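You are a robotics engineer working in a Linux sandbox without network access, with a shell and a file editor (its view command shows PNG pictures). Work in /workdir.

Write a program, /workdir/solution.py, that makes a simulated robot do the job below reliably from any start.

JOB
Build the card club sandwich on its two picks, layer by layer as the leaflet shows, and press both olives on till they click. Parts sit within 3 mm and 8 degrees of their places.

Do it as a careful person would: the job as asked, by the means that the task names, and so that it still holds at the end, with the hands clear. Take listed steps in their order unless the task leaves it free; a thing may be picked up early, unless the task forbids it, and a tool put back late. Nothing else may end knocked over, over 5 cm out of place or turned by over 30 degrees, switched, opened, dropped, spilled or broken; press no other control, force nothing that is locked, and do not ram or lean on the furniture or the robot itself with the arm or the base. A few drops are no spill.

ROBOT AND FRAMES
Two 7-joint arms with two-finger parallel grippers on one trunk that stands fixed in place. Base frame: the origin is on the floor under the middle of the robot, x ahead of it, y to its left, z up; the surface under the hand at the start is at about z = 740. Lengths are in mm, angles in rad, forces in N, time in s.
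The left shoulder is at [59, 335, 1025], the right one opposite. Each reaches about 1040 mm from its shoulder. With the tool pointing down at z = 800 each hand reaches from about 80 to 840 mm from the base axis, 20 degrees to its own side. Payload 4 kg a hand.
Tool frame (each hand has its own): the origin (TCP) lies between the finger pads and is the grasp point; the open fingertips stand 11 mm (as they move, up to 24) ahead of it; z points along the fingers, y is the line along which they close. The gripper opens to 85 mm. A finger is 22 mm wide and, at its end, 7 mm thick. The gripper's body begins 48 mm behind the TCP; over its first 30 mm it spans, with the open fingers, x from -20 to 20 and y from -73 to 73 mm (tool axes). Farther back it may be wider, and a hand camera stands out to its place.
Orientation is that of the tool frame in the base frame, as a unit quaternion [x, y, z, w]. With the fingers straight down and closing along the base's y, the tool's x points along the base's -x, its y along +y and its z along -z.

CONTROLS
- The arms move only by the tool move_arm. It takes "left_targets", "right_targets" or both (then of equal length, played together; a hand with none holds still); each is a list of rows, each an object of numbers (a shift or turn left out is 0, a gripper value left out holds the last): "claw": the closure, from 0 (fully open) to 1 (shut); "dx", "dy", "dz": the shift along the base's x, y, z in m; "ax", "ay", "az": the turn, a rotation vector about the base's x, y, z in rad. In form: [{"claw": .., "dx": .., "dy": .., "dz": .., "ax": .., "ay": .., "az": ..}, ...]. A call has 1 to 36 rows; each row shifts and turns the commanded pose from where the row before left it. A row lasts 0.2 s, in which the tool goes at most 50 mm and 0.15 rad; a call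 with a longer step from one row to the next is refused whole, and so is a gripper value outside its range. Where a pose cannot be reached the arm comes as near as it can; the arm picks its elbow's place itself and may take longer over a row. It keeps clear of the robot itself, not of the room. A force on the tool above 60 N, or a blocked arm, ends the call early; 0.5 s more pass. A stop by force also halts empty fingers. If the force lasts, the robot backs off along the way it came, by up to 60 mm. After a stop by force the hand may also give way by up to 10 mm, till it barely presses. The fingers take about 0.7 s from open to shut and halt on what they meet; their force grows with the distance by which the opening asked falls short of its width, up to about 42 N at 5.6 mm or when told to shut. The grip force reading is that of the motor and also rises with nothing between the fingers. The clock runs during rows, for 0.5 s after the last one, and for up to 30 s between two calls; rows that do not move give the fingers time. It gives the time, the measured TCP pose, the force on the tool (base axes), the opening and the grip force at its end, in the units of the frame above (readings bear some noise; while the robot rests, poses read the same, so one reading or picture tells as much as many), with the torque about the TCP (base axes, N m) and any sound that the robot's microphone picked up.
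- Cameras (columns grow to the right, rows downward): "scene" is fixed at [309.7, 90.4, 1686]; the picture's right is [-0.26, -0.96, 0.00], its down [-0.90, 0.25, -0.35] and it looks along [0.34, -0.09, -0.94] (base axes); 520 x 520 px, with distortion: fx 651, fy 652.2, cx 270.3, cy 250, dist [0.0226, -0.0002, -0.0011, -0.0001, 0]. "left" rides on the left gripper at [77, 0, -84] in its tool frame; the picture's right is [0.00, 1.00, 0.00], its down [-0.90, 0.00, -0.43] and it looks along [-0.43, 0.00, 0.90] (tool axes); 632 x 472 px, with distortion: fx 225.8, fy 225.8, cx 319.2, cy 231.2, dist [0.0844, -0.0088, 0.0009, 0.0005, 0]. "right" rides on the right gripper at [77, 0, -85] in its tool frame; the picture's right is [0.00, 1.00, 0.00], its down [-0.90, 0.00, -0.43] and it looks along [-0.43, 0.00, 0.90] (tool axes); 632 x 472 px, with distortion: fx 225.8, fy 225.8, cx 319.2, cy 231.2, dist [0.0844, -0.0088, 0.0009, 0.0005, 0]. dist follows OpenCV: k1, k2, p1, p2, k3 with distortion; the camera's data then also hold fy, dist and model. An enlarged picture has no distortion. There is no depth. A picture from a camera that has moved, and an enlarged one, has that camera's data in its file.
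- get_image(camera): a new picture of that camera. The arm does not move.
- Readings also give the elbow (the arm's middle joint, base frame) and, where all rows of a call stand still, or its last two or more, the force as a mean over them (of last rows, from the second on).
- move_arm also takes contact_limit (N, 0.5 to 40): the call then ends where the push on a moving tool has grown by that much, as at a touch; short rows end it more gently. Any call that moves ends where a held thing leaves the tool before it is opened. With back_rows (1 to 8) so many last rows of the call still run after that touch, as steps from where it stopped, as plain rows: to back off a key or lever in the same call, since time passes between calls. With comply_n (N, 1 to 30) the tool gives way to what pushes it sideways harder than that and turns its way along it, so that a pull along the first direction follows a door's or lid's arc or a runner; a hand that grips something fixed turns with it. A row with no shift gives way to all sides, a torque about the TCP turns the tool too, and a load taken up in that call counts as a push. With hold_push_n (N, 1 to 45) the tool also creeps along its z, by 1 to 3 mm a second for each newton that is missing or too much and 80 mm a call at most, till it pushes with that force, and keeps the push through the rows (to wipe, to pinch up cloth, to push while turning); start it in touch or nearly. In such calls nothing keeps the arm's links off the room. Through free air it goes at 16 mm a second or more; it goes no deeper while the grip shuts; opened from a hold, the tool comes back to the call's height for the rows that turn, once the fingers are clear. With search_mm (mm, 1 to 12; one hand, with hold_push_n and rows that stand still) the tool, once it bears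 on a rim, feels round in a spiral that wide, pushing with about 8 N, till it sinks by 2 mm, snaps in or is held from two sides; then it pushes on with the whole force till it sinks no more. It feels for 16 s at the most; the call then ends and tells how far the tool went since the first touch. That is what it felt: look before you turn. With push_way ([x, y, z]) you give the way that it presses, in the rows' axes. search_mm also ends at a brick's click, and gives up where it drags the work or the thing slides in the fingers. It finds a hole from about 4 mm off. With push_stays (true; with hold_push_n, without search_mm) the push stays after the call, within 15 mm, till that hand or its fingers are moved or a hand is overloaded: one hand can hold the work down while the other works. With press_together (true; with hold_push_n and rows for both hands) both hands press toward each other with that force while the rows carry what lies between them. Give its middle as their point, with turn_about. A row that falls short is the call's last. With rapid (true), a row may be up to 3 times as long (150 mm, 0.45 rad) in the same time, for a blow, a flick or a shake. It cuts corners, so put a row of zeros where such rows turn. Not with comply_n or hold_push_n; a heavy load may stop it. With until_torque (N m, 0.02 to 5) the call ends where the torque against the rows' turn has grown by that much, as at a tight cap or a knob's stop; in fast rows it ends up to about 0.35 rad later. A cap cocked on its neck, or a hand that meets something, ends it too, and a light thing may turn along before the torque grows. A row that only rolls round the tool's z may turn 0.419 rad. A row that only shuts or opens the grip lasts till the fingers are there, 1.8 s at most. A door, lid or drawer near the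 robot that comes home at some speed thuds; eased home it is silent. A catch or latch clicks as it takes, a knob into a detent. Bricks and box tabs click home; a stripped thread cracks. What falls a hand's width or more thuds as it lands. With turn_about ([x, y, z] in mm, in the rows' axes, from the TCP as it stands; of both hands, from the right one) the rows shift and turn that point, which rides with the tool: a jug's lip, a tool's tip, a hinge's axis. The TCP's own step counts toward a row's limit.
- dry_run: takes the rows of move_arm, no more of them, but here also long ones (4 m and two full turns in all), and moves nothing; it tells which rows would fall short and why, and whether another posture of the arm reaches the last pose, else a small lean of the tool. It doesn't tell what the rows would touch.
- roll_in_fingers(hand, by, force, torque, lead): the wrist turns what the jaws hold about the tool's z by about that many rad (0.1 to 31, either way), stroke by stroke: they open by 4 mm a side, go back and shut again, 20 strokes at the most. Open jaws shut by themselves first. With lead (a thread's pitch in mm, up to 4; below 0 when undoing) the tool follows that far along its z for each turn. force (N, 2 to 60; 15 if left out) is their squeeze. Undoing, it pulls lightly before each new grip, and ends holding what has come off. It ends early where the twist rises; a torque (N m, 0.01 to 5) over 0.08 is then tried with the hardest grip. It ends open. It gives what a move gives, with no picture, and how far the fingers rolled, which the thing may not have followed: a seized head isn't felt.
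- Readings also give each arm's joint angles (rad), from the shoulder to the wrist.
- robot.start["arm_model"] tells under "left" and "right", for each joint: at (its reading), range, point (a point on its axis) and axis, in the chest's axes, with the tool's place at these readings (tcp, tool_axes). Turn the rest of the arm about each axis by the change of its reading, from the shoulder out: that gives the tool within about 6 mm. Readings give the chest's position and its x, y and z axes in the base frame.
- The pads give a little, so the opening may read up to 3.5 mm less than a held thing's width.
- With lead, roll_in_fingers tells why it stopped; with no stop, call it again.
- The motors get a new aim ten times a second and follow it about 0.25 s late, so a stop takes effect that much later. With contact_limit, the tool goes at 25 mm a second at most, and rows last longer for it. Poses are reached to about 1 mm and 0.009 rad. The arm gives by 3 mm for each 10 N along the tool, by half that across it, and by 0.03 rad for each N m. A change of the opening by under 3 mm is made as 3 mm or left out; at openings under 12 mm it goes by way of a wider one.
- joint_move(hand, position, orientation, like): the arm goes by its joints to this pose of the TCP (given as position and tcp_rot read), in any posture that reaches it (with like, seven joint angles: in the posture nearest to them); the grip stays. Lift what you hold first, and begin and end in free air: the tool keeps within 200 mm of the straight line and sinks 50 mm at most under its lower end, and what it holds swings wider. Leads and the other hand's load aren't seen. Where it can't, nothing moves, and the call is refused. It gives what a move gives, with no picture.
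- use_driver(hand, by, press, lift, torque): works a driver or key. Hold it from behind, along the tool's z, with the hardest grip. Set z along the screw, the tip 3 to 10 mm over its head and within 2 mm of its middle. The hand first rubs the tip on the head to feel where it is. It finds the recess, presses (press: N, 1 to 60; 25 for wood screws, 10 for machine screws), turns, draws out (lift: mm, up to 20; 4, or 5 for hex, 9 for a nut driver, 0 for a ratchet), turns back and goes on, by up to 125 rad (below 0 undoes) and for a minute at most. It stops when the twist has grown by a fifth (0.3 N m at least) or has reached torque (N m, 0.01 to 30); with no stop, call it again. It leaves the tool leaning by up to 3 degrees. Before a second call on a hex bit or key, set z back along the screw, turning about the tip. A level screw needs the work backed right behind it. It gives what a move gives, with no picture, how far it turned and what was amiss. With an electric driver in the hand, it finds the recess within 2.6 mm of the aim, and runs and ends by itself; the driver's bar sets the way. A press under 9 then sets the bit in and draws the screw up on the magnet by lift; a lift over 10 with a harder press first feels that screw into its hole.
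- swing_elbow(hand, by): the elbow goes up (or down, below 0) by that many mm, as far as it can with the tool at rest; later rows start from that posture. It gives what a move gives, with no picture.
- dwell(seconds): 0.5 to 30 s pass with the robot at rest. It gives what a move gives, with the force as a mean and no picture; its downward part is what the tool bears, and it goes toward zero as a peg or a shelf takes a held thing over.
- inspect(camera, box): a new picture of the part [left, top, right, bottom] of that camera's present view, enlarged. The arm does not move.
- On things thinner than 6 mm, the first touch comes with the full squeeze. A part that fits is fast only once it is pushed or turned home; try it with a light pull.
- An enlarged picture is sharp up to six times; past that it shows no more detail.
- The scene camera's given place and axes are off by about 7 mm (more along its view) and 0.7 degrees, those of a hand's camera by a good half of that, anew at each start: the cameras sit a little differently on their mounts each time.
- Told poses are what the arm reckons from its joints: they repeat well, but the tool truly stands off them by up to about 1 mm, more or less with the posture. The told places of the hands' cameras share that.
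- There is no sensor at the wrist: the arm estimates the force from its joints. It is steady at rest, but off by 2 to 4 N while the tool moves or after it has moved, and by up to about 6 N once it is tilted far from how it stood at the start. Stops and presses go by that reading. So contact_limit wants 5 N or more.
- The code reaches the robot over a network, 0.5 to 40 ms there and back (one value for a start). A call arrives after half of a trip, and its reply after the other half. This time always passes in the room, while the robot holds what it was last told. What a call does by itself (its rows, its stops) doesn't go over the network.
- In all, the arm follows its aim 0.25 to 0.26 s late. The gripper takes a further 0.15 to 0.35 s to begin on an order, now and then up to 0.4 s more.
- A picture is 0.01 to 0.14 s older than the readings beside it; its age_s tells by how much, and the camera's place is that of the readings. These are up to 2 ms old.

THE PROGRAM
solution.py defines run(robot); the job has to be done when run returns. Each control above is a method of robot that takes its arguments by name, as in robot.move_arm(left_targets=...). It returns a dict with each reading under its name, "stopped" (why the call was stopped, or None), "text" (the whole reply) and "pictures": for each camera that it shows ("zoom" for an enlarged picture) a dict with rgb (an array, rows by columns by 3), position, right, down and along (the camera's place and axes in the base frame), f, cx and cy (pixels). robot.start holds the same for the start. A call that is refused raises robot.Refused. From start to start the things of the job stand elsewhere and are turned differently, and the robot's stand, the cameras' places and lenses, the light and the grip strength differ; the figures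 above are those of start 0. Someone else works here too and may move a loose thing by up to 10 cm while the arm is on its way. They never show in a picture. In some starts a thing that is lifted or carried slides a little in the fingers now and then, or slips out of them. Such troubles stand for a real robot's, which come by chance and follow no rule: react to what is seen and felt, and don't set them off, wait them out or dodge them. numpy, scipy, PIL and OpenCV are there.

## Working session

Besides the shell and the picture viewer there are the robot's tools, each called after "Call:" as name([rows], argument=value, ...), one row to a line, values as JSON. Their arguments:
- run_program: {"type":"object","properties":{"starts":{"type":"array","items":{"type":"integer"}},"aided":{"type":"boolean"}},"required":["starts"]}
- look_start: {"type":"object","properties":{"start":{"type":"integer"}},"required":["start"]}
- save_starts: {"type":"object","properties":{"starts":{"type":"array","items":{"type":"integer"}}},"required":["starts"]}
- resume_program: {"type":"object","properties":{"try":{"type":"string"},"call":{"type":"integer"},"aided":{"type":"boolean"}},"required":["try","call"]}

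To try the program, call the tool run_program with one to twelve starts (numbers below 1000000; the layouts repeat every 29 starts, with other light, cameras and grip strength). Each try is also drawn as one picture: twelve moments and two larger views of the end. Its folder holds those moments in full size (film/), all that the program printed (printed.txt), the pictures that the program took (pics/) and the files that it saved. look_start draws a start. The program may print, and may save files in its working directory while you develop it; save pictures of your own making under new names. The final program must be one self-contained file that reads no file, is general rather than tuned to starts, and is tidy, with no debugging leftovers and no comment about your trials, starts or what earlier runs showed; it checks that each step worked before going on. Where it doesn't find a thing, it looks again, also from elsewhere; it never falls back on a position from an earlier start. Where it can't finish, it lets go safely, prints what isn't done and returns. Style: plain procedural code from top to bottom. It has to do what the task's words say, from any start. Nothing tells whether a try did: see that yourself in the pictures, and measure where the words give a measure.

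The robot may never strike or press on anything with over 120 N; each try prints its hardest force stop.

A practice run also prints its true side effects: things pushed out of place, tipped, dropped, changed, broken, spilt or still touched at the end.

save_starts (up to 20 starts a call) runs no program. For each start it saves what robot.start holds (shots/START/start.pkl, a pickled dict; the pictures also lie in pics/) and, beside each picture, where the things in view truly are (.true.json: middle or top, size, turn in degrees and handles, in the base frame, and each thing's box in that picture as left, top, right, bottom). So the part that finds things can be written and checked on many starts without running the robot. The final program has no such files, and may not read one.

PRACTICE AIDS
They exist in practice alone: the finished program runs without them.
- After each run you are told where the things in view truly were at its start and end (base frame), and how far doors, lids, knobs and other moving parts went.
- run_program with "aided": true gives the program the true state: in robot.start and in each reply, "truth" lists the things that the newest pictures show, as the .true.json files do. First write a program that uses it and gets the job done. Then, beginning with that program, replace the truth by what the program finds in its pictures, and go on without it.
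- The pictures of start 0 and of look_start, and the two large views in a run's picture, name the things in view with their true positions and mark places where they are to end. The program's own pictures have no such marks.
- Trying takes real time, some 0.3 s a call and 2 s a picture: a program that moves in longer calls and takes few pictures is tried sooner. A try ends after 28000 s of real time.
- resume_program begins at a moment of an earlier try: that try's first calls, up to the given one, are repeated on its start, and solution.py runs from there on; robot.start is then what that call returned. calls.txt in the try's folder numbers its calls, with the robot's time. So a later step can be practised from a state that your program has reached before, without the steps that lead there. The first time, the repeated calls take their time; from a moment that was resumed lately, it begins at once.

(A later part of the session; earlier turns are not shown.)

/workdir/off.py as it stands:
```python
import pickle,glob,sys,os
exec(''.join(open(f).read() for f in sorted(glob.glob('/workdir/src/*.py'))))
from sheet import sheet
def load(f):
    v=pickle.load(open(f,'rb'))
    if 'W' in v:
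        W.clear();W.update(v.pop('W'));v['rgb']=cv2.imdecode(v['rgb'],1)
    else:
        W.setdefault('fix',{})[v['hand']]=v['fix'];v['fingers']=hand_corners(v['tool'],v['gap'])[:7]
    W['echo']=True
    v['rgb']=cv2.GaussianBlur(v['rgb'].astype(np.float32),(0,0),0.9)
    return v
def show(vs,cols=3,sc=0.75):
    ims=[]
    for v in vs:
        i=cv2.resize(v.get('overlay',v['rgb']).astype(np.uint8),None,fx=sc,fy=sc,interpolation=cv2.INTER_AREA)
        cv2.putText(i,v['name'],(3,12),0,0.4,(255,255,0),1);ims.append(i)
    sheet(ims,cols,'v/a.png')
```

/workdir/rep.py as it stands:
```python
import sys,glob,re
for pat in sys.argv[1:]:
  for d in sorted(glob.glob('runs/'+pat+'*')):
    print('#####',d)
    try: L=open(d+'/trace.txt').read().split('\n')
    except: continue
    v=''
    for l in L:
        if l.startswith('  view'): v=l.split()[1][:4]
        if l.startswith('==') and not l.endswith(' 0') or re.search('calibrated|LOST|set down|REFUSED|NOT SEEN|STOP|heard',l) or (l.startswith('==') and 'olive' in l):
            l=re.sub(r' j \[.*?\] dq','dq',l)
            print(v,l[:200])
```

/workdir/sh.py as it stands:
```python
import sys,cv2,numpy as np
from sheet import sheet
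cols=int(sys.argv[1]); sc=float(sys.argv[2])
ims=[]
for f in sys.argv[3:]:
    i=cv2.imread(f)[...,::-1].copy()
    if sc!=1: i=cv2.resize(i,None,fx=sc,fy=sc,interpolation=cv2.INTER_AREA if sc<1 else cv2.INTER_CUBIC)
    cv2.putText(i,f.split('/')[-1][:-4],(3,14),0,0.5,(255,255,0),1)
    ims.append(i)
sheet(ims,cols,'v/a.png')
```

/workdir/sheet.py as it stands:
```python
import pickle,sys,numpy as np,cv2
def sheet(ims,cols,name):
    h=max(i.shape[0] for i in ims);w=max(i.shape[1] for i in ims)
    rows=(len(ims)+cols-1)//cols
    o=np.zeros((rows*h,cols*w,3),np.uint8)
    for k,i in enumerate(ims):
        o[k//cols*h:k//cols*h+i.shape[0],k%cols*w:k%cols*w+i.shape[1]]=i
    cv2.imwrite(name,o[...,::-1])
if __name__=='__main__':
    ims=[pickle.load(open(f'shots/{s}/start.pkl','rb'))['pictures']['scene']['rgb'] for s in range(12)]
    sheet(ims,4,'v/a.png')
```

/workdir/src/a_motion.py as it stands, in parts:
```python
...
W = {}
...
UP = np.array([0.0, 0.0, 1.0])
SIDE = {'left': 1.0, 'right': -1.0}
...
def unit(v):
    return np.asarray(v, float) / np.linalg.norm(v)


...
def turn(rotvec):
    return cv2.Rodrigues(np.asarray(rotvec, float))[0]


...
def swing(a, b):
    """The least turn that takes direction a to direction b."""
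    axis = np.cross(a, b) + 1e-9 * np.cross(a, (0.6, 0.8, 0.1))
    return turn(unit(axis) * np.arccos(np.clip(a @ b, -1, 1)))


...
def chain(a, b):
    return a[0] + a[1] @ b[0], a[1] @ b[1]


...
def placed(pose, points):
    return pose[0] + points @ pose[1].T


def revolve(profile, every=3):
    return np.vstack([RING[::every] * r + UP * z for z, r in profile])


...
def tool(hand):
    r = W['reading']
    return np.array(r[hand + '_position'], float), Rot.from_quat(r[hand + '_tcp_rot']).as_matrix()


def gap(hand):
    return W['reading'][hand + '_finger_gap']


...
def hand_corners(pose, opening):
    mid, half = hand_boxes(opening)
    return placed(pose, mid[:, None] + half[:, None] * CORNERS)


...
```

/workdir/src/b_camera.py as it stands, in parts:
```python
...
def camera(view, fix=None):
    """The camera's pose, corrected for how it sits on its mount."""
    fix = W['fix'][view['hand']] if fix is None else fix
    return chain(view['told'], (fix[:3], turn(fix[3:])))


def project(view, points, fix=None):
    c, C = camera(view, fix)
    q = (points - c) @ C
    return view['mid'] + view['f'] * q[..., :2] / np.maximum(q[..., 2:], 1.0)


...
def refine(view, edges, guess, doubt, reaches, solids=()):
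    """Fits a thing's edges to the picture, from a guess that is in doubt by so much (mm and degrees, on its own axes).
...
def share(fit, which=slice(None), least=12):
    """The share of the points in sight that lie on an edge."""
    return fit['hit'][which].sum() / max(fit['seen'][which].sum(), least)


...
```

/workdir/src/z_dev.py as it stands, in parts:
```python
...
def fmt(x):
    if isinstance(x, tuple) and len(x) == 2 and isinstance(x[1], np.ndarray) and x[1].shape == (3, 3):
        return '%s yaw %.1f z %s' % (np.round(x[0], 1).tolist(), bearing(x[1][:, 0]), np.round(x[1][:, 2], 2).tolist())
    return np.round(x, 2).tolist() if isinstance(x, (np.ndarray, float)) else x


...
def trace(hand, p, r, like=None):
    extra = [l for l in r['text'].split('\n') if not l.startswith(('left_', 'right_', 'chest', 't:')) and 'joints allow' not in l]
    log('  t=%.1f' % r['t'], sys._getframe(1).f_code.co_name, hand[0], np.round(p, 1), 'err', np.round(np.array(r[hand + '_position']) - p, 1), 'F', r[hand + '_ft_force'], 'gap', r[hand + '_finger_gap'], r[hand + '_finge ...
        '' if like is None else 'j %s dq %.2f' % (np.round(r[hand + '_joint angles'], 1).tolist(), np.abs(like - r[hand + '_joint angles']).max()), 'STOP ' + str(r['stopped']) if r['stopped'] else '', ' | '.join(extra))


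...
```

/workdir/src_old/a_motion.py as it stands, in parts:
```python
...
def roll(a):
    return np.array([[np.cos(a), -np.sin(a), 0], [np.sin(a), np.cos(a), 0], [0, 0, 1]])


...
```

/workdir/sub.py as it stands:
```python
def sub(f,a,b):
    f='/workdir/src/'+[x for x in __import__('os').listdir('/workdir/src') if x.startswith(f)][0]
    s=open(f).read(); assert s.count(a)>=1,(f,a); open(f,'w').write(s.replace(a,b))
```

Call:
run_program(starts=[0,1,2,3,5,13])

```text
start 0: the program ran to its end; ended at 657 s after 380 calls; force stops 0; side effects: none; picture: runs/015_start0/film.png
truly, at the start (base frame, mm): sandwich board with two picks middle [683.0, -49.0, 788.0], turned -147.0 degrees; card lettuce leaf middle [705.0, -290.0, 755.0], turned -82.0 degrees; card tomato round middle [600.0, 110.0, 756.0], turned -102.0 degrees; card onion round middle [600.0, -190.0, 755.0], turned -75.0 degrees; pale card toast middle [705.0, 210.0, 757.0], turned -96.0 degrees; thick card ham middle [600.0, -290.0, 755.0], turned -80.0 degrees; thick card cheese middle [705.0, 110.0, 755.0], turned -104.0 degrees; seeded card toast middle [600.0, 210.0, 757.0], turned -85.0 degrees; wooden olive middle [710.0, -165.0, 757.0], turned 90.0 degrees; wooden olive middle [803.0, -197.0, 749.0], turned -150.0 degrees; sandwich project tray middle [645.0, -40.0, 748.0], turned -90.0 degrees
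truly, at the end (base frame, mm): sandwich board with two picks middle [638.0, -11.0, 788.0], turned -150.0 degrees; card lettuce leaf middle [638.0, -11.0, 774.0], turned 31.0 degrees; card tomato round middle [638.0, -11.0, 780.0], turned -149.0 degrees; card onion round middle [638.0, -11.0, 785.0], turned -149.0 degrees; pale card toast middle [638.0, -10.0, 792.0], turned -150.0 degrees; thick card ham middle [638.0, -11.0, 799.0], turned 30.0 degrees; thick card cheese middle [638.0, -11.0, 804.0], turned -150.0 degrees; seeded card toast middle [638.0, -11.0, 811.0], turned -150.0 degrees; wooden olive middle [626.0, -18.0, 830.0], turned 106.0 degrees; wooden olive middle [650.0, -4.0, 830.0], turned -115.0 degrees
The sandwich is built and both olives have clicked.

start 1: the program ran to its end; ended at 775 s after 478 calls; force stops 0; side effects: none; picture: runs/015_start1/film.png
truly, at the start (base frame, mm): sandwich board with two picks middle [677.0, 16.0, 788.0], turned -63.0 degrees; card lettuce leaf middle [756.0, -232.0, 755.0], turned -82.0 degrees; card tomato round middle [649.0, 168.0, 756.0], turned -102.0 degrees; card onion round middle [650.0, -132.0, 755.0], turned -75.0 degrees; pale card toast middle [753.0, 268.0, 757.0], turned -96.0 degrees; thick card ham middle [651.0, -232.0, 755.0], turned -80.0 degrees; thick card cheese middle [754.0, 168.0, 755.0], turned -104.0 degrees; seeded card toast middle [648.0, 268.0, 757.0], turned -85.0 degrees; wooden olive middle [796.0, -24.0, 754.0], turned -25.0 degrees; wooden olive middle [737.0, -172.0, 754.0], turned 99.0 degrees; sandwich project tray middle [695.0, 18.0, 748.0], turned -90.0 degrees
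truly, at the end (base frame, mm): sandwich board with two picks middle [677.0, 17.0, 788.0], turned -63.0 degrees; card lettuce leaf middle [677.0, 16.0, 774.0], turned -63.0 degrees; card tomato round middle [677.0, 16.0, 780.0], turned -63.0 degrees; card onion round middle [677.0, 16.0, 785.0], turned -63.0 degrees; pale card toast middle [676.0, 16.0, 792.0], turned -63.0 degrees; thick card ham middle [677.0, 16.0, 799.0], turned -63.0 degrees; thick card cheese middle [677.0, 17.0, 804.0], turned -63.0 degrees; seeded card toast middle [677.0, 16.0, 811.0], turned -63.0 degrees; wooden olive middle [670.0, 29.0, 830.0], turned 131.0 degrees; wooden olive middle [683.0, 4.0, 831.0], turned -103.0 degrees
Not done: second olive

start 2: the program ran to its end; ended at 512 s after 284 calls; force stops 0; side effects: none; picture: runs/015_start2/film.png
truly, at the start (base frame, mm): sandwich board with two picks middle [695.0, 10.0, 788.0], turned -90.0 degrees; card lettuce leaf middle [755.0, -240.0, 755.0], turned -82.0 degrees; card tomato round middle [650.0, 160.0, 756.0], turned -102.0 degrees; card onion round middle [650.0, -140.0, 755.0], turned -75.0 degrees; pale card toast middle [755.0, 260.0, 757.0], turned -96.0 degrees; thick card ham middle [650.0, -240.0, 755.0], turned -80.0 degrees; thick card cheese middle [755.0, 160.0, 755.0], turned -104.0 degrees; seeded card toast middle [650.0, 260.0, 757.0], turned -85.0 degrees; wooden olive middle [819.0, -83.0, 754.0], turned 80.0 degrees; wooden olive middle [739.0, -147.0, 754.0], turned 71.0 degrees; sandwich project tray middle [695.0, 10.0, 748.0], turned -90.0 degrees
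truly, at the end (base frame, mm): sandwich board with two picks middle [697.0, 13.0, 788.0], turned -90.0 degrees; card lettuce leaf middle [697.0, 12.0, 774.0], turned -90.0 degrees; card tomato round middle [697.0, 12.0, 780.0], turned -90.0 degrees; card onion round middle [697.0, 12.0, 785.0], turned -90.0 degrees; pale card toast middle [697.0, 13.0, 792.0], turned -90.0 degrees; thick card ham middle [697.0, 13.0, 799.0], turned -90.0 degrees; thick card cheese middle [697.0, 12.0, 804.0], turned -90.0 degrees; seeded card toast middle [697.0, 13.0, 811.0], turned -90.0 degrees; wooden olive middle [697.0, -1.0, 830.0], turned -139.0 degrees; wooden olive middle [697.0, 27.0, 830.0], turned 133.0 degrees
The sandwich is built and both olives have clicked.

start 3: the program ran to its end; ended at 519 s after 293 calls; force stops 0; side effects: none; picture: runs/015_start3/film.png
truly, at the start (base frame, mm): sandwich board with two picks middle [673.0, -41.0, 788.0], turned -19.0 degrees; card lettuce leaf middle [705.0, -290.0, 755.0], turned -82.0 degrees; card tomato round middle [600.0, 110.0, 756.0], turned -102.0 degrees; card onion round middle [600.0, -190.0, 755.0], turned -75.0 degrees; pale card toast middle [705.0, 210.0, 757.0], turned -96.0 degrees; thick card ham middle [600.0, -290.0, 755.0], turned -80.0 degrees; thick card cheese middle [705.0, 110.0, 755.0], turned -104.0 degrees; seeded card toast middle [600.0, 210.0, 757.0], turned -85.0 degrees; wooden olive middle [803.0, -135.0, 749.0], turned 75.0 degrees; wooden olive middle [805.0, -196.0, 749.0], turned 93.0 degrees; sandwich project tray middle [645.0, -40.0, 748.0], turned -90.0 degrees
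truly, at the end (base frame, mm): sandwich board with two picks middle [673.0, -40.0, 788.0], turned -18.0 degrees; card lettuce leaf middle [673.0, -41.0, 774.0], turned -18.0 degrees; card tomato round middle [674.0, -41.0, 780.0], turned 162.0 degrees; card onion round middle [673.0, -41.0, 785.0], turned -18.0 degrees; pale card toast middle [674.0, -40.0, 792.0], turned -18.0 degrees; thick card ham middle [673.0, -41.0, 799.0], turned -18.0 degrees; thick card cheese middle [673.0, -41.0, 804.0], turned 162.0 degrees; seeded card toast middle [673.0, -41.0, 811.0], turned -18.0 degrees; wooden olive middle [687.0, -45.0, 830.0], turned -96.0 degrees; wooden olive middle [660.0, -36.0, 830.0], turned 117.0 degrees
The sandwich is built and both olives have clicked.

start 5: the program ran to its end; ended at 498 s after 280 calls; force stops 0; side effects: none; picture: runs/015_start5/film.png
truly, at the start (base frame, mm): sandwich board with two picks middle [645.0, 10.0, 788.0], turned -90.0 degrees; card lettuce leaf middle [705.0, -240.0, 755.0], turned -82.0 degrees; card tomato round middle [600.0, 160.0, 756.0], turned -102.0 degrees; card onion round middle [600.0, -140.0, 755.0], turned -75.0 degrees; pale card toast middle [705.0, 260.0, 757.0], turned -96.0 degrees; thick card ham middle [600.0, -240.0, 755.0], turned -80.0 degrees; thick card cheese middle [705.0, 160.0, 755.0], turned -104.0 degrees; seeded card toast middle [600.0, 260.0, 757.0], turned -85.0 degrees; wooden olive middle [799.0, -36.0, 749.0], turned 95.0 degrees; wooden olive middle [802.0, -183.0, 749.0], turned 135.0 degrees; sandwich project tray middle [645.0, 10.0, 748.0], turned -90.0 degrees; club sandwich leaflet middle [931.0, -41.0, 873.0], turned -89.0 degrees
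truly, at the end (base frame, mm): sandwich board with two picks middle [644.0, 14.0, 788.0], turned -90.0 degrees; card lettuce leaf middle [643.0, 14.0, 774.0], turned -91.0 degrees; card tomato round middle [644.0, 14.0, 780.0], turned -89.0 degrees; card onion round middle [644.0, 14.0, 785.0], turned -89.0 degrees; pale card toast middle [644.0, 14.0, 792.0], turned -89.0 degrees; thick card ham middle [644.0, 14.0, 799.0], turned -89.0 degrees; thick card cheese middle [644.0, 14.0, 804.0], turned -89.0 degrees; seeded card toast middle [643.0, 14.0, 811.0], turned -90.0 degrees; wooden olive middle [644.0, 28.0, 830.0], turned 123.0 degrees; wooden olive middle [644.0, 0.0, 830.0], turned -60.0 degrees
The sandwich is built and both olives have clicked.

start 13: the program ran to its end; ended at 738 s after 431 calls; force stops 0; side effects: none; picture: runs/015_start13/film.png
truly, at the start (base frame, mm): sandwich board with two picks middle [645.0, -40.0, 788.0], turned -90.0 degrees; card lettuce leaf middle [705.0, -290.0, 755.0], turned -82.0 degrees; card tomato round middle [600.0, 110.0, 756.0], turned -102.0 degrees; card onion round middle [600.0, -190.0, 755.0], turned -75.0 degrees; pale card toast middle [705.0, 210.0, 757.0], turned -96.0 degrees; thick card ham middle [600.0, -290.0, 755.0], turned -80.0 degrees; thick card cheese middle [705.0, 110.0, 755.0], turned -104.0 degrees; seeded card toast middle [600.0, 210.0, 757.0], turned -85.0 degrees; wooden olive middle [798.0, -165.0, 749.0], turned -28.0 degrees; wooden olive middle [753.0, -213.0, 754.0], turned -155.0 degrees; sandwich project tray middle [645.0, -40.0, 748.0], turned -90.0 degrees
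truly, at the end (base frame, mm): sandwich board with two picks middle [646.0, -45.0, 788.0], turned -91.0 degrees; card lettuce leaf middle [646.0, -44.0, 774.0], turned -90.0 degrees; card tomato round middle [647.0, -45.0, 780.0], turned -90.0 degrees; card onion round middle [646.0, -45.0, 785.0], turned -91.0 degrees; pale card toast middle [646.0, -45.0, 792.0], turned -91.0 degrees; thick card ham middle [646.0, -45.0, 799.0], turned -91.0 degrees; thick card cheese middle [647.0, -45.0, 804.0], turned -91.0 degrees; seeded card toast middle [647.0, -44.0, 811.0], turned -91.0 degrees; wooden olive middle [646.0, -59.0, 830.0], turned -78.0 degrees; wooden olive middle [647.0, -31.0, 830.0], turned 156.0 degrees
The sandwich is built and both olives have clicked.
```

```bash
cd /workdir; sed -i "s/print(v,l\[:200\])/print(v,re.sub(r'STOP stopped in row (\\\\d+).*?(heard.*)?\$',r'STOP \\\\2',l)[:200])/" rep.py; python3 rep.py 015
```

```text
##### runs/015_start0
v007 calibrated right 6 [49.06, 105.87, 84.61] [32.7, 40.02, -113.63] [689.76, -25.88, 698.01, -26.63] 33.56
v014 calibrated right 6 [-0.6, -1.99, 1.79] [-0.0, 0.15, -0.26] [636.63, -12.95, 763.02, -149.7] 0.35
v021 calibrated left 6 [5.11, -4.72, 6.01] [-0.31, 0.24, -0.52] [636.86, -12.05, 763.56, -148.96] 0.3
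v074 == first olive 0
v074 == first olive 1
v078 REFUSED right [611.24, -50.77, 887.34] [0.34, 0.64, 0.0, 1.64, -0.58, 0.5, -2.25] it found no way there; nothing moved
v079 REFUSED right [607.86, -46.2, 886.69] [0.38, 0.63, -0.0, 1.66, -0.52, 0.45, -2.32] it found no way there; nothing moved
v080 REFUSED right [607.47, -45.69, 886.62] [0.38, 0.63, -0.0, 1.67, -0.51, 0.44, -2.33] it found no way there; nothing moved
v081 REFUSED right [607.55, -45.79, 886.64] [0.38, 0.63, -0.0, 1.66, -0.51, 0.44, -2.33] it found no way there; nothing moved
v082 REFUSED right [607.69, -45.98, 886.66] [0.38, 0.63, -0.0, 1.66, -0.51, 0.44, -2.32] it found no way there; nothing moved
v083 REFUSED right [608.04, -46.44, 886.74] [0.38, 0.63, 0.0, 1.66, -0.52, 0.45, -2.32] it found no way there; nothing moved
v084 REFUSED right [608.3, -46.8, 886.79] [0.37, 0.63, -0.0, 1.66, -0.53, 0.45, -2.31] it found no way there; nothing moved
v085 REFUSED right [608.11, -46.53, 886.75] [0.37, 0.63, -0.0, 1.66, -0.52, 0.45, -2.31] it found no way there; nothing moved
v086 REFUSED right [608.0, -46.38, 886.72] [0.38, 0.63, 0.0, 1.66, -0.52, 0.45, -2.32] it found no way there; nothing moved
v087 REFUSED right [608.27, -46.74, 886.78] [0.37, 0.63, -0.0, 1.66, -0.53, 0.45, -2.31] it found no way there; nothing moved
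v087 set down first olive [671.1, -227.5, 771.5] yaw 14.0 z [0.25, 0.07, -0.96]
v087 == first olive 2
v110   t=608.6 move r [649.3, -5.3, 836.2] err [0.8, 0.4, 28.8] F [-1.2, 1.2, 2.8] gap 0.0 31.5  STOP heard: snap | stopped in row 15 (right hand): the force on the tool changed by as much as was asked; th
v110 == second olive 0
v117   t=646.0 move r [625.1, -18.4, 836.1] err [1.2, -0.4, 28.7] F [-0.6, 1.1, 3.1] gap 0.0 31.8  STOP heard: snap | stopped in row 14 (right hand): the force on the tool changed by as much as was asked; 
##### runs/015_start1
v007 calibrated right 6 [-1.82, -5.01, 5.92] [-0.75, 0.22, 0.4] [676.34, 16.44, 762.47, -63.63] 0.43
v014 calibrated left 6 [3.43, 2.26, -1.51] [0.14, -0.24, -0.14] [675.36, 15.97, 763.54, -63.58] 0.36
v068 == first olive 0
v070 set down first olive [760.9, -98.5, 771.4] yaw -50.2 z [0.32, -0.38, -0.87]
v070 == first olive 1
v077   t=441.5 move r [668.1, 27.0, 835.4] err [0.3, 0.5, 30.8] F [-0.4, -0.9, 0.8] gap 0.0 17.1  STOP heard: snap | stopped in row 13 (right hand): the force on the tool changed by as much as was asked; t
v077 == second olive 0
v087 == second olive 1
v100 == second olive 2
v106 == second olive 3
v122 == second olive 4
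v135 == second olive 5
v141 == second olive 6
v157 == second olive 7
v173 == second olive 8
v186 == second olive 9
v192 == second olive 10
v205 == second olive 11
##### runs/015_start13
v007 calibrated right 6 [0.79, 0.87, -0.22] [0.57, 0.24, -1.15] [644.95, -38.84, 762.01, -89.28] 0.57
v014 calibrated left 6 [-2.66, 1.29, 4.53] [-0.14, 0.13, -0.11] [645.25, -39.9, 762.5, -89.77] 0.4
v055 == ham 1
v070 == first olive 0
v074   held first olive NOT SEEN
v075   held first olive NOT SEEN
v077   held first olive NOT SEEN
v078   held first olive NOT SEEN
v080   held first olive NOT SEEN
v081   held first olive NOT SEEN
v083   held first olive NOT SEEN
v084 set down first olive [676.1, -197.8, 776.8] yaw 46.5 z [0.18, 0.19, -0.97]
v084 == first olive 1
v092   t=501.6 move r [647.8, -25.6, 834.6] err [0.8, 0.1, 31.2] F [-0.7, -2.6, 2.4] gap 0.0 14.1  STOP heard: snap | stopped in row 13 (right hand): the force on the tool changed by as much as was asked; 
v092 == second olive 0
v094 set down second olive [677.5, -198.8, 771.4] yaw 123.7 z [-0.14, 0.21, -0.97]
v094 == second olive 1
v129   t=728.8 move r [645.9, -58.6, 834.7] err [1.0, -0.2, 31.1] F [-1.7, -0.8, 1.3] gap 0.0 14.3  STOP heard: snap | stopped in row 14 (right hand): the force on the tool changed by as much as was asked;
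##### runs/015_start2
v007 calibrated right 6 [-0.12, -1.72, -3.97] [-0.33, 0.48, -0.1] [695.04, 11.18, 763.21, -89.89] 0.21
v014 calibrated left 6 [0.7, 0.31, -2.78] [-0.16, 0.15, 0.27] [695.13, 11.01, 763.4, -89.75] 0.32
v067 == first olive 0
v074   t=405.0 move r [693.6, 24.0, 836.0] err [1.0, 0.5, 29.9] F [-0.4, -0.2, 3.7] gap 0.0 34.7  STOP heard: snap | stopped in row 15 (right hand): the force on the tool changed by as much as was asked; t
v074 == second olive 0
v076 set down second olive [745.2, -159.1, 771.2] yaw 84.1 z [0.03, 0.26, -0.96]
v076 == second olive 1
v086   t=506.2 move r [695.2, -1.1, 836.1] err [0.7, 0.4, 29.7] F [-0.2, 2.9, 5.0] gap 0.0 34.6  STOP heard: snap | stopped in row 15 (right hand): the force on the tool changed by as much as was asked; th
##### runs/015_start3
v007 calibrated right 6 [1.46, 5.89, -2.23] [0.03, 0.04, 0.37] [672.92, -40.1, 762.95, -18.89] 0.22
v014 calibrated left 6 [-0.85, -1.42, -1.56] [-0.3, -0.15, 0.27] [672.87, -40.38, 763.99, -19.05] 0.29
v067 == first olive 0
v069 set down first olive [695.8, -199.3, 771.0] yaw 119.9 z [-0.13, 0.22, -0.97]
v069 == first olive 1
v076   t=428.6 move r [687.7, -44.7, 836.1] err [0.9, 0.3, 29.7] F [-2.1, -0.8, 3.1] gap 0.0 25.1  STOP heard: snap | stopped in row 14 (right hand): the force on the tool changed by as much as was asked; 
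v076 == second olive 0
v078 set down second olive [695.2, -199.6, 771.2] yaw 101.7 z [-0.05, 0.25, -0.97]
v078 == second olive 1
v085   t=514.1 move r [659.7, -35.0, 836.0] err [0.8, 0.0, 29.7] F [-0.6, -2.6, 2.5] gap 0.0 24.7  STOP heard: snap | stopped in row 14 (right hand): the force on the tool changed by as much as was asked; 
##### runs/015_start5
v007 calibrated right 6 [-3.35, 0.09, -1.32] [0.24, 0.08, -0.25] [643.87, 10.74, 763.45, -90.0] 0.21
v014 calibrated left 6 [-0.6, 2.51, 2.29] [0.45, 0.3, -0.67] [643.85, 10.7, 764.08, -89.26] 0.46
v055 == ham 1
v069 == first olive 0
v071 set down first olive [676.8, -154.1, 771.4] yaw 104.5 z [-0.13, 0.48, -0.87]
v071 == first olive 1
v078   t=438.1 move r [643.3, 26.5, 836.7] err [0.5, 0.4, 29.2] F [0.3, 1.1, 2.1] gap 0.0 18.1  STOP heard: snap | stopped in row 15 (right hand): the force on the tool changed by as much as was asked; the
v078 == second olive 0
v085   t=491.2 move r [642.9, 0.2, 836.6] err [0.4, 0.3, 29.3] F [-0.5, 1.2, 2.6] gap 0.0 18.2  STOP heard: snap | stopped in row 14 (right hand): the force on the tool changed by as much as was asked; the
```

```bash
cd /workdir && cat > tr.sh <<'EOF'
#!/bin/sh
# tr.sh run from to
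sed -n "/view v$2/,/view v$3/p" runs/$1/trace.txt | grep -v "fit_napkin see_board" | sed -E 's/ j \[.*\] dq/ dq/; s/stopped in row.*//' | cut -c1-${4:-170}
EOF
chmod +x tr.sh; ./tr.sh 015_start1 077 101
```

```text
  view v077_press
    fit match_olive see_threaded [671.1, 27.3, 832.4] yaw 0.0 z [0.02, 0.0, 1.0] moved [0.7, 0.01, 1.63] hit 95 / 96
    olive 820 0.99
    threaded first olive 0.99 [1.09, -0.39, 1.53] 1.22
  t=436.8 move r [668.1, 27.0, 878.6] err [-0.2, 0.5, 1.0] F [-0.4, -0.5, -0.6] gap 0.0 21.9   
  t=438.3 move r [668.1, 27.0, 869.6] err [-0.3, 0.5, -0.6] F [-0.8, -0.2, -0.6] gap 0.0 21.6   
  t=441.5 move r [668.1, 27.0, 835.4] err [0.3, 0.5, 30.8] F [-0.4, -0.9, 0.8] gap 0.0 17.1  STOP 
  t=443.2 move r [668.1, 27.0, 890.6] err [-0.6, -0.2, -0.6] F [-0.2, -0.6, -1.1] gap 0.0 21.9   
== second olive 0
  grasp second olive 18.86 right [736.2, -172.3, 769.7] yaw 96.8 z [0.0, -0.0, -1.0] 17.87
  t=444.6 claw r [667.6, 26.7, 889.8] err [0.0, 0.0, 0.0] F [-0.4, -0.7, -0.6] gap 30.7 0.0   
  t=450.0 hop r [736.2, -172.3, 883.1] err [-0.2, 0.4, -0.0] F [-0.1, 0.2, -1.8] gap 30.7 0.0 dq 0.04  
  t=454.0 move r [736.2, -172.3, 801.7] err [-0.0, -0.6, -0.2] F [0.1, -0.3, -0.8] gap 30.7 0.1   
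  view v078_take
    fit match_olive see_loose_olive [734.7, -170.9, 754.6] yaw 8.1 z [-0.16, 0.99, 0.06] moved [-0.73, 0.4, 1.33] hit 88 / 96
    olive 896 0.92
  grasp second olive 9.11 right [734.8, -171.3, 769.7] yaw 99.1 z [0.0, -0.0, -1.0] 17.86
  t=455.6 move r [734.8, -171.3, 787.7] err [-0.7, -0.5, 0.3] F [-0.8, -0.6, -0.2] gap 30.7 0.0   
  t=457.2 move r [734.8, -171.3, 769.7] err [0.6, -0.3, -0.1] F [0.0, -0.9, -1.0] gap 30.7 0.1   
  t=458.3 claw r [735.9, -170.5, 769.7] err [0.0, 0.0, 0.0] F [-0.8, -1.5, -0.7] gap 17.5 26.9   
  t=460.2 move r [735.9, -170.5, 884.0] err [-0.5, -0.3, 0.4] F [0.8, -0.2, -1.2] gap 17.5 26.9   
  view v079_measure_grip
    fit match_olive see_held_olive [734.8, -171.5, 869.1] yaw 9.2 z [-0.17, 0.99, 0.03] moved [0.4, -0.09, 0.52] hit 51 / 51
    olive 704 1.0
  held second olive [-0.7, -0.8, 15.3] yaw 90.0 z [1.0, -0.01, -0.03] change [-0.01, -0.8, -0.37] 2.02
  seat second olive 5.83 [14.0, 0.0, 68.3] yaw 60.0 z [0.0, 0.0, 1.0]
  t=461.7 hop r [709.7, -119.5, 886.2] err [-0.0, -0.6, 0.7] F [0.1, -0.2, -1.0] gap 17.5 26.5 dq 0.03  
  t=463.3 hop r [693.9, -67.8, 886.4] err [-0.2, -0.4, 0.1] F [1.2, -1.7, -0.8] gap 17.5 26.9 dq 0.02  
  view v080_thread
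    fit fit_napkin fit_board [749.4, -23.7, 762.1] yaw 115.6 z [-0.0, 0.0, 1.0] moved [2.45, 2.31, 0.83] hit 24 / 72
  t=472.6 hop r [566.3, 15.2, 1010.0] err [-0.2, -0.6, -0.1] F [-0.2, -1.1, -2.5] gap 17.5 27.3 dq 0.02  
  view v081_find_board
    fit fit_napkin fit_board [676.1, 14.8, 762.5] yaw -63.4 z [0.0, -0.0, 1.0] moved [-0.01, -0.01, 0.01] hit 120 / 121
  view v082_measure_grip
    fit match_olive see_held_olive [569.3, 14.8, 996.1] yaw -95.4 z [0.94, -0.01, 0.34] moved [-0.72, 0.2, -0.12] hit 37 / 46
    olive 554 0.8
  held second olive [-2.9, -0.2, 13.8] yaw 89.1 z [1.0, 0.01, 0.09] change [-2.22, 0.58, -1.5] 6.87
  seat second olive 6.24 [14.0, 0.0, 68.3] yaw 45.0 z [0.0, 0.0, 1.0]
  t=481.4 hop r [669.6, -69.8, 886.4] err [0.1, 0.2, -0.1] F [0.8, -0.4, -1.9] gap 17.5 26.8 dq 0.04  
  view v083_thread
    fit fit_napkin fit_board [755.6, 53.7, 763.1] yaw 86.9 z [-0.0, 0.0, 1.0] moved [0.49, 1.72, -0.02] hit 3 / 83
  t=485.3 hop r [849.3, -209.3, 890.6] err [0.4, -0.5, 0.4] F [0.1, -0.4, -2.9] gap 17.5 26.8 dq 0.09  
  t=488.2 hop r [950.7, -201.6, 915.7] err [-0.0, 0.6, 0.2] F [0.2, 0.6, -3.1] gap 17.5 27.2 dq 0.02  
  t=491.1 hop r [892.3, -77.6, 956.0] err [0.4, -0.3, -0.1] F [1.6, 0.0, -2.2] gap 17.5 26.9 dq 0.01  
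  t=493.7 hop r [681.8, -11.8, 946.7] err [0.0, -0.2, 0.4] F [1.1, -0.3, -0.6] gap 17.5 27.0 dq 0.02  
  t=498.1 move r [681.8, -11.8, 854.2] err [0.0, -0.0, 0.0] F [0.6, -0.6, -1.0] gap 17.5 26.4   
  view v084_measure_grip
    fit match_olive see_held_olive [682.3, 2.5, 852.7] yaw -18.4 z [-0.01, 0.01, 1.0] moved [0.23, -0.2, -0.4] hit 37 / 46
    olive 620 0.8
  held second olive [-2.8, -0.4, 14.1] yaw 88.6 z [0.99, 0.0, 0.1] change [0.19, -0.21, 0.3] 0.82
    fit board_stayed thread [676.1, 14.8, 762.5] yaw -63.4 z [0.0, 0.0, 1.0] moved [0.0, 0.0, 0.0] hit 0 / 0
  t=499.5 move r [682.0, -12.1, 846.3] err [0.0, -0.4, -0.4] F [1.3, -0.9, -0.8] gap 17.5 26.7   
  t=501.2 move r [682.0, -12.1, 837.3] err [0.4, -0.6, 0.2] F [1.0, -2.5, 0.2] gap 17.5 26.5   
  view v085_slide_on
    fit match_olive see_threaded [683.0, 1.9, 836.5] yaw -18.5 z [-0.01, 0.01, 1.0] moved [0.15, -0.15, -0.4] hit 37 / 46
    olive 625 0.8
    threaded second olive 0.8 [0.12, 0.32, 0.25] 0.93
  t=502.3 move r [682.0, -12.1, 834.1] err [0.2, 1.1, 1.5] F [1.3, -1.7, -0.7] gap 17.5 26.4   the right wrist leant on something, up to 6 N
  t=503.4 claw r [682.3, -10.8, 835.6] err [0.0, 0.0, 0.0] F [0.7, 0.0, -0.6] gap 26.4 0.1   the right wrist leant on something, up to 10 N
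  t=505.3 move r [682.3, -10.8, 950.9] err [-0.8, -0.5, -1.2] F [1.2, -1.0, -1.6] gap 26.4 0.1   the right wrist leant on something, up to 6 N
  t=506.5 claw r [681.4, -11.3, 949.6] err [0.0, 0.0, 0.0] F [1.4, -1.0, -1.6] gap 0.0 21.9   
  t=515.5 hop r [648.3, 5.1, 901.5] err [0.2, -0.3, 0.3] F [-0.4, -0.2, -1.1] gap 0.0 21.8 dq 0.03  
  view v086_press
    fit fit_napkin fit_board [676.5, 16.9, 762.6] yaw -63.1 z [0.0, -0.0, 1.0] moved [0.0, -0.0, -0.01] hit 96 / 97
  view v087_press
    fit match_olive see_threaded [671.1, 29.5, 831.0] yaw -0.0 z [0.02, 0.0, 1.0] moved [1.25, -1.56, 2.07] hit 96 / 96
    olive 869 1.0
    threaded second olive 1.0 [-11.74, 25.07, 0.09] 1.03
== second olive 1
  t=519.5 hop r [430.0, -470.0, 1000.0] err [-0.5, -0.3, 0.1] F [-0.3, -1.3, -0.9] gap 0.0 21.4 dq 0.03  
  t=523.8 hop l [566.1, 14.8, 1010.0] err [0.3, -0.2, -0.3] F [-0.7, 1.5, 0.8] gap 66.7 0.1 dq 0.02  
  view v088_survey
    fit fit_tray survey [694.0, 18.6, 745.3] yaw 0.0 z [-0.0, -0.0, 1.0] moved [-1.11, -0.0, 0.28] hit 103 / 103
    fit fit_napkin fit_board [675.9, 16.5, 763.9] yaw -63.0 z [-0.0, 0.0, 1.0] moved [-0.0, -0.0, -0.01] hit 119 / 121
  view v089_survey
    fit match_olive see_loose_olive [704.3, 2.2, 752.5] yaw 0.0 z [-0.04, 0.03, 1.0] moved [-0.83, -0.35, -1.88] hit 34 / 96
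    olive 880 0.35
  view v090_survey
    fit match_olive see_loose_olive [687.7, 32.9, 753.2] yaw -0.3 z [0.2, 0.06, 0.98] moved [-1.47, -0.66, -1.08] hit 25 / 96
    olive 904 0.26
  view v091_survey
    fit match_olive see_loose_olive [667.6, 28.4, 836.8] yaw 0.0 z [-0.02, -0.0, 1.0] moved [-0.95, -1.25, 5.83] hit 96 / 96
    olive 866 1.0
  view v092_survey
    fit match_olive see_loose_olive [668.3, 28.5, 833.5] yaw -0.0 z [-0.01, -0.01, 1.0] moved [-3.96, -1.94, 17.32] hit 95 / 96
    olive 935 0.99
  t=527.1 hop l [585.1, 188.6, 1010.0] err [0.2, 0.5, 0.3] F [-1.3, 0.4, 1.2] gap 67.2 0.1 dq 0.02  
  view v093_survey
    fit fit_tray survey [693.2, 18.5, 744.9] yaw 0.0 z [-0.0, -0.0, 1.0] moved [-0.79, -0.1, -0.13] hit 99 / 99
    fit fit_napkin fit_board [675.2, 16.7, 763.3] yaw -63.0 z [-0.0, -0.0, 1.0] moved [-0.0, 0.0, -0.0] hit 116 / 116
  view v094_survey
    fit match_olive see_loose_olive [679.8, -10.8, 758.2] yaw 0.0 z [0.06, -0.04, 1.0] moved [-2.12, 2.19, 1.99] hit 22 / 96
    olive 1229 0.23
  view v095_survey
    fit match_olive see_loose_olive [682.9, -14.4, 735.1] yaw -22.5 z [0.38, 0.92, -0.0] moved [-0.53, 0.45, 1.53] hit 24 / 96
    olive 1397 0.25
  view v096_survey
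    fit match_olive see_loose_olive [667.9, 30.7, 832.5] yaw -0.1 z [-0.02, 0.0, 1.0] moved [-1.79, 5.8, 11.01] hit 93 / 96
    olive 1084 0.97
  view v097_survey
    fit match_olive see_loose_olive [670.8, 22.8, 816.8] yaw -0.0 z [-0.0, -0.07, 1.0] moved [-1.51, 6.55, 10.53] hit 46 / 96
    olive 1210 0.48
  t=531.8 hop l [430.0, 470.0, 1000.0] err [-0.1, -0.2, 0.6] F [0.4, -0.1, -0.8] gap 67.2 0.0 dq 0.03  
  t=535.2 hop r [585.0, -151.4, 1010.0] err [0.1, 0.4, 0.0] F [-1.0, 0.0, -1.4] gap 0.0 21.9 dq 0.01  
  view v098_survey
    fit fit_tray survey [695.1, 18.4, 744.1] yaw -0.0 z [0.0, -0.0, 1.0] moved [1.88, -0.07, -0.94] hit 100 / 100
    fit fit_napkin fit_board [677.2, 17.2, 762.6] yaw -63.2 z [0.0, -0.0, 1.0] moved [-0.0, 0.0, -0.01] hit 117 / 117
  view v099_survey
    fit match_olive see_loose_olive [680.4, 71.8, 765.2] yaw -33.0 z [0.48, 0.87, -0.12] moved [-0.28, 0.17, 0.12] hit 36 / 72
    olive 1282 0.5
found second olive [679.3, 67.5, 772.0] yaw -29.1 z [0.49, 0.87, 0.0]
  grasp second olive 48.8 left [684.1, 76.1, 789.7] yaw -119.1 z [-0.13, -0.23, -0.97] 17.84
  t=537.7 claw l [429.9, 469.8, 1000.6] err [0.0, 0.0, 0.0] F [-1.1, -0.4, -0.2] gap 31.2 0.0   
  t=541.1 hop r [430.0, -470.0, 1000.0] err [-0.1, -0.7, 0.2] F [0.0, -0.9, -0.8] gap 0.0 21.4 dq 0.03  
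  t=546.1 hop l [688.1, 83.4, 885.1] err [0.2, 0.1, 0.1] F [0.1, 0.3, -0.2] gap 31.2 0.0 dq 0.06  
  t=549.4 move l [688.1, 83.4, 820.6] err [0.3, -0.3, 0.6] F [0.2, 0.2, 0.7] gap 31.2 0.1   
  view v100_take
    fit match_olive see_loose_olive [685.2, 58.6, 775.2] yaw 0.7 z [0.07, 0.13, 0.99] moved [-2.12, -1.69, 3.42] hit 20 / 96
    olive -185 0.21
== second olive 2
  t=551.0 move l [688.4, 83.1, 885.2] err [0.2, 0.4, -0.8] F [1.1, 0.2, 0.7] gap 31.2 0.1   
  t=559.3 hop l [569.3, 67.5, 1010.0] err [0.4, -0.3, -0.1] F [-0.7, 0.4, 0.7] gap 31.2 0.0 dq 0.03  
  view v101_survey
```

```bash
cd /workdir && python3 sh.py 3 0.8 runs/015_start1/v0{79,80,82,83,84,85}*.jpg
```

```text
(no output)
```

View /workdir/v/a.png

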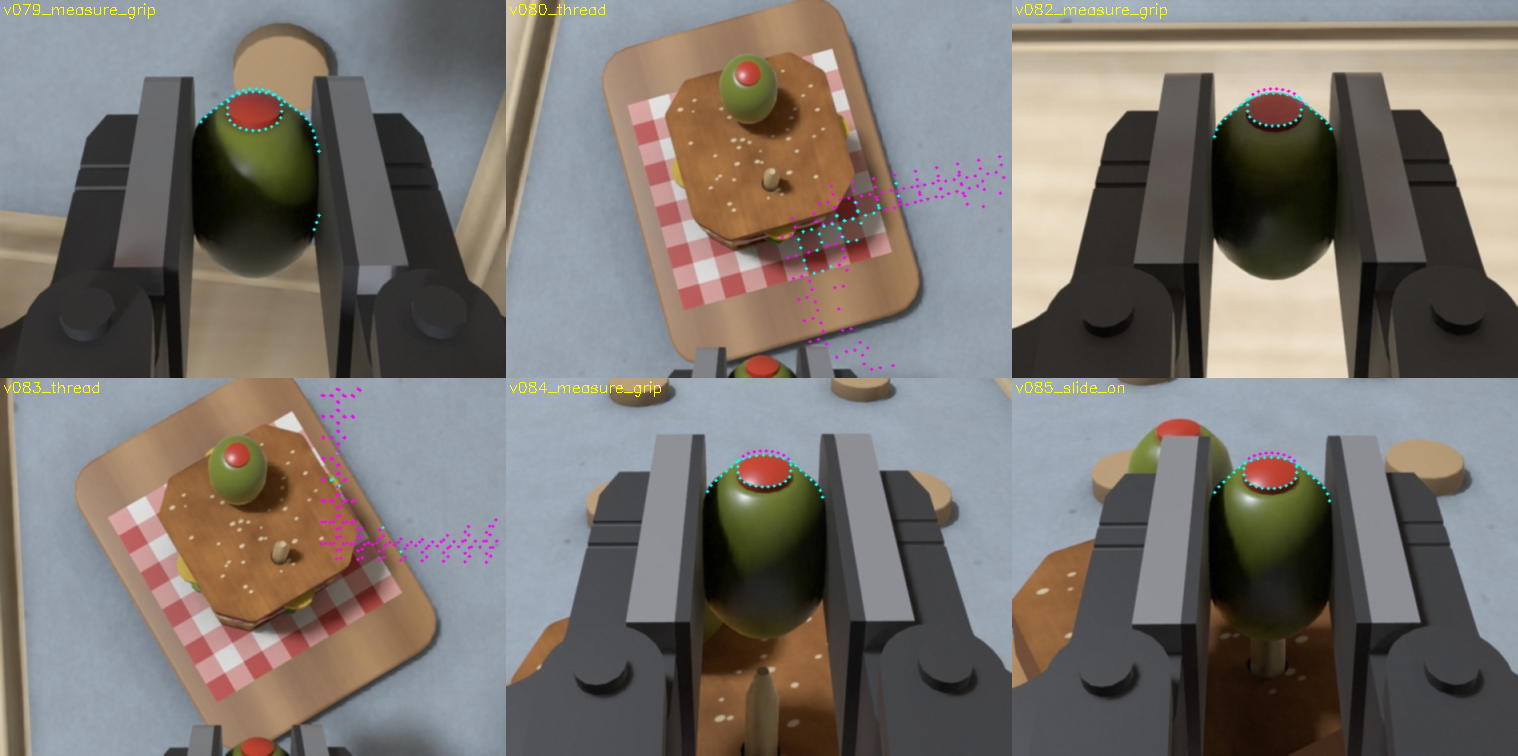

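```bash
cd /workdir && ls runs/01[45]*/v*_take.jpg | wc -l; python3 - <<'EOF'
exec(open('off.py').read())
import re
vs=[]
for d in sorted(glob.glob('runs/01[45]*')):
    t=open(d+'/trace.txt').read()
    for m in re.finditer(r'view (v\d+_take)\n    fit match_olive',t):
        vs.append(d+'/'+m.group(1))
print(len(vs))
ims=[]
for f in vs[:15]:
    i=cv2.imread(f+'.jpg')[...,::-1][86:386,166:466].copy();cv2.putText(i,f[5:],(3,12),0,0.4,(255,255,0),1);ims.append(i)
sheet(ims,5,'v/a.png')
EOF
```

```text
76
27
```

View /workdir/v/a.png

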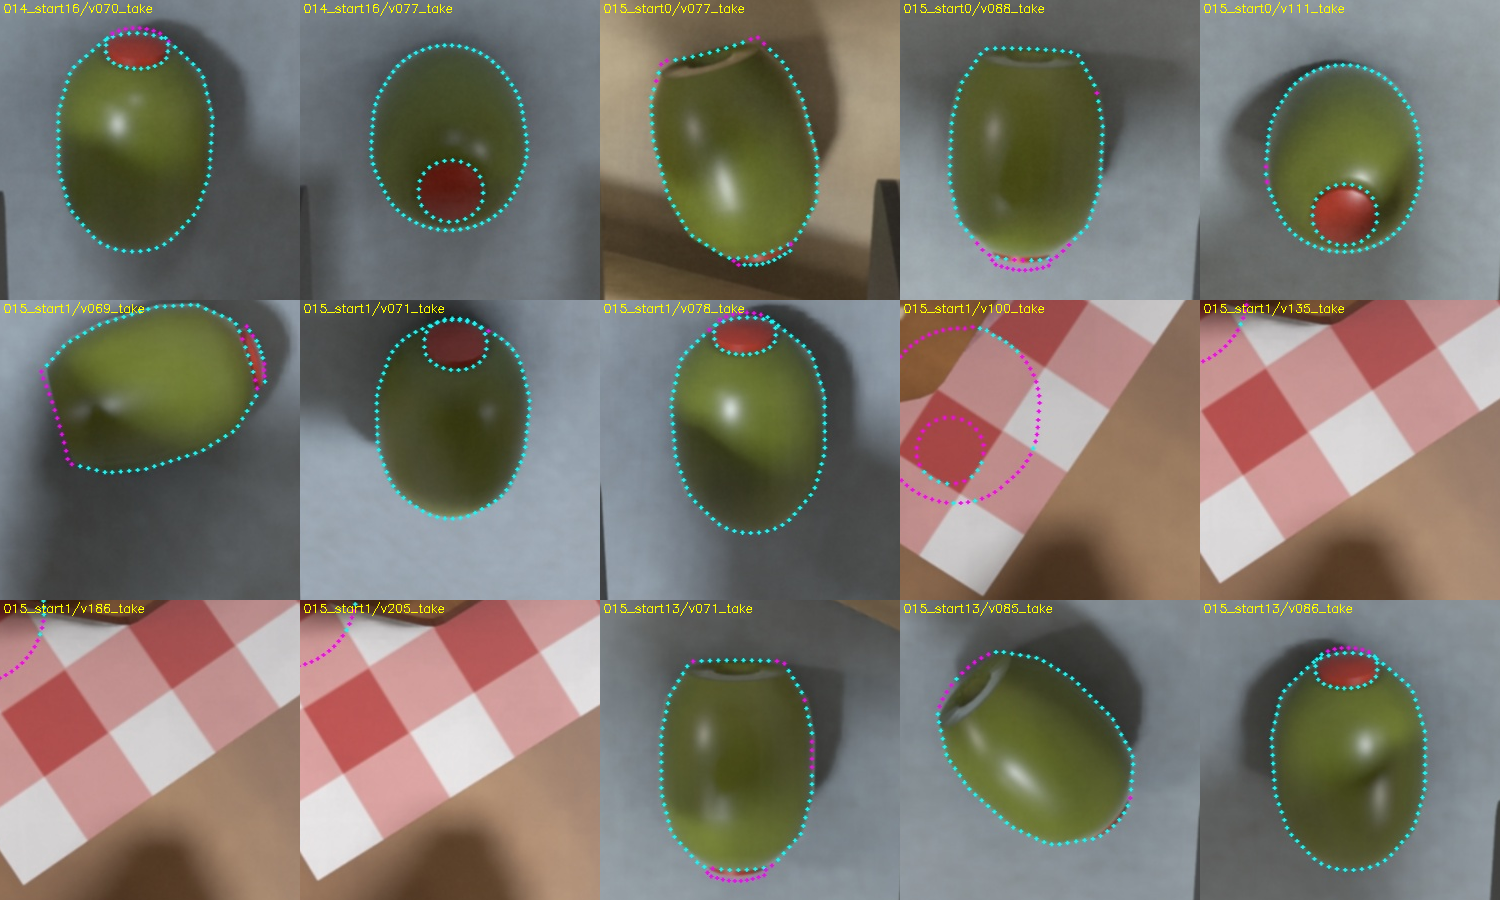

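```bash
cd /workdir && cat > ed.py <<'EOF'
from sub import sub
sub('a_',"[-20, 20, max(g - 9, 0), g + 33, -50, t - 39]]","[-20, 20, min(g, 0.7 * g + 2.7), g + 33, -50, t - 39]]")
EOF
python3 ed.py; cat > t5.py <<'EOF'
exec(open('off.py').read())
import re
log=lambda *a:None
items=[]
for d in sorted(glob.glob('runs/01[45]*')):
    t=open(d+'/trace.txt').read()
    for m in re.finditer(r'view (v\d+_(take|press|measure_grip))\n    fit match_olive \w+ (\[.*?\]) yaw \S+ z (\[.*?\]) .* hit (\d+) / (\d+)',t):
        if int(m.group(5))>0.8*int(m.group(6)):
            v=load(d+'/'+m.group(1)+'.pkl'); v['fingers']=hand_corners(tool(v['hand']),gap(v['hand']))[:7]
            v['told']=camera(v); 
            items.append([v,(np.array(eval(m.group(3))),swing(UP,unit(eval(m.group(4)))))])
print(len(items))
W['fix']={h:np.zeros(6) for h in SIDE}
def prof(a):
    return ((-12,a[0]),(-9,a[1]),(-6,a[2]),(-3,a[3]),(0,9.0),(3,a[4]),(6,a[5]),(9,a[6]),(10.7,a[7]),(a[8],a[9])),((a[10],a[11]),(a[10]+0.5*a[12],a[11]*0.87),(a[10]+0.87*a[12],a[11]*0.5),(a[10]+a[12],0.1))
a=np.array([5.6,7.4,8.4,8.9,8.9,8.4,7.2,5.8,12,4.2,12,3.6,1.2])
def dist(view,verts,marks):
    h=cv2.convexHull(project(view,verts).astype(np.float32))[:,0].astype(float)
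    e=np.roll(h,-1,0)-h;n=e[:,::-1]*(1,-1)/np.linalg.norm(e,axis=1,keepdims=True)
    n*=np.sign(((h-h.mean(0))*n).sum(1))[:,None]
    return ((marks[:,None]-h)*n).sum(2).max(1)
for it in range(3):
    OLIVE,CAP=prof(a);data=[]
    for I in items:
        fit=refine(I[0],olive_edges,I[1],(2,2,2,6,6,1),(1.5,1,0.7));I[1]=fit['pose']
        sc=I[0]['f']/np.linalg.norm(camera(I[0])[0]-I[1][0])
        m=fit['marks'];ok=fit['seen']&(np.abs(((project(I[0],placed(I[1],fit['points']))-m)*fit['across']).sum(1))<0.65*sc)
        data.append((m[:72][ok[:72]],m[72:][ok[72:]],sc))
        I.append(fit)
    print('share',np.round([share(I[-1]) for I in items],2))
    def res(x):
        o,c=prof(x[:13]);O,C=revolve(o,2),revolve(c,2);out=[]
        for k,(I,(m1,m2,sc)) in enumerate(zip(items,data)):
            y=x[13+5*k:18+5*k];P=chain(I[1],(y[:3],turn([y[3]*.1,y[4]*.1,0])))
            out+=[dist(I[0],placed(P,O),m1)/sc,dist(I[0],placed(P,C),m2)/sc,y*0.05]
        return np.concatenate(out+[(x[:13]-a)*0.1])
    from scipy.sparse import lil_matrix
    x0=np.r_[a,np.zeros(5*len(items))];S=lil_matrix((len(res(x0)),len(x0)));S[:,:13]=1;r=0
    for k,(m1,m2,sc) in enumerate(data):
        n=len(m1)+len(m2)+5;S[r:r+n,13+5*k:18+5*k]=1;r+=n
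    R=least_squares(res,x0,jac_sparsity=S,diff_step=None,loss='soft_l1',f_scale=0.1,max_nfev=15,x_scale=1.0,jac='3-point')
    a=R.x[:13];print(np.round(a,2),np.median(np.abs(R.fun)))
for I in items: print(I[0]['name'],fmt(I[1]))
EOF
time python3 t5.py
```

```text
101Traceback (most recent call last):
  File "/workdir/t5.py", line 25, in <module>
    fit=refine(I[0],olive_edges,I[1],(2,2,2,6,6,1),(1.5,1,0.7));I[1]=fit['pose']
  File "<string>", line 427, in refine
  File "<string>", line 1230, in note
ValueError: call stack is not deep enough

real	0m1.062s
user	0m1.033s
sys	0m0.176s
```

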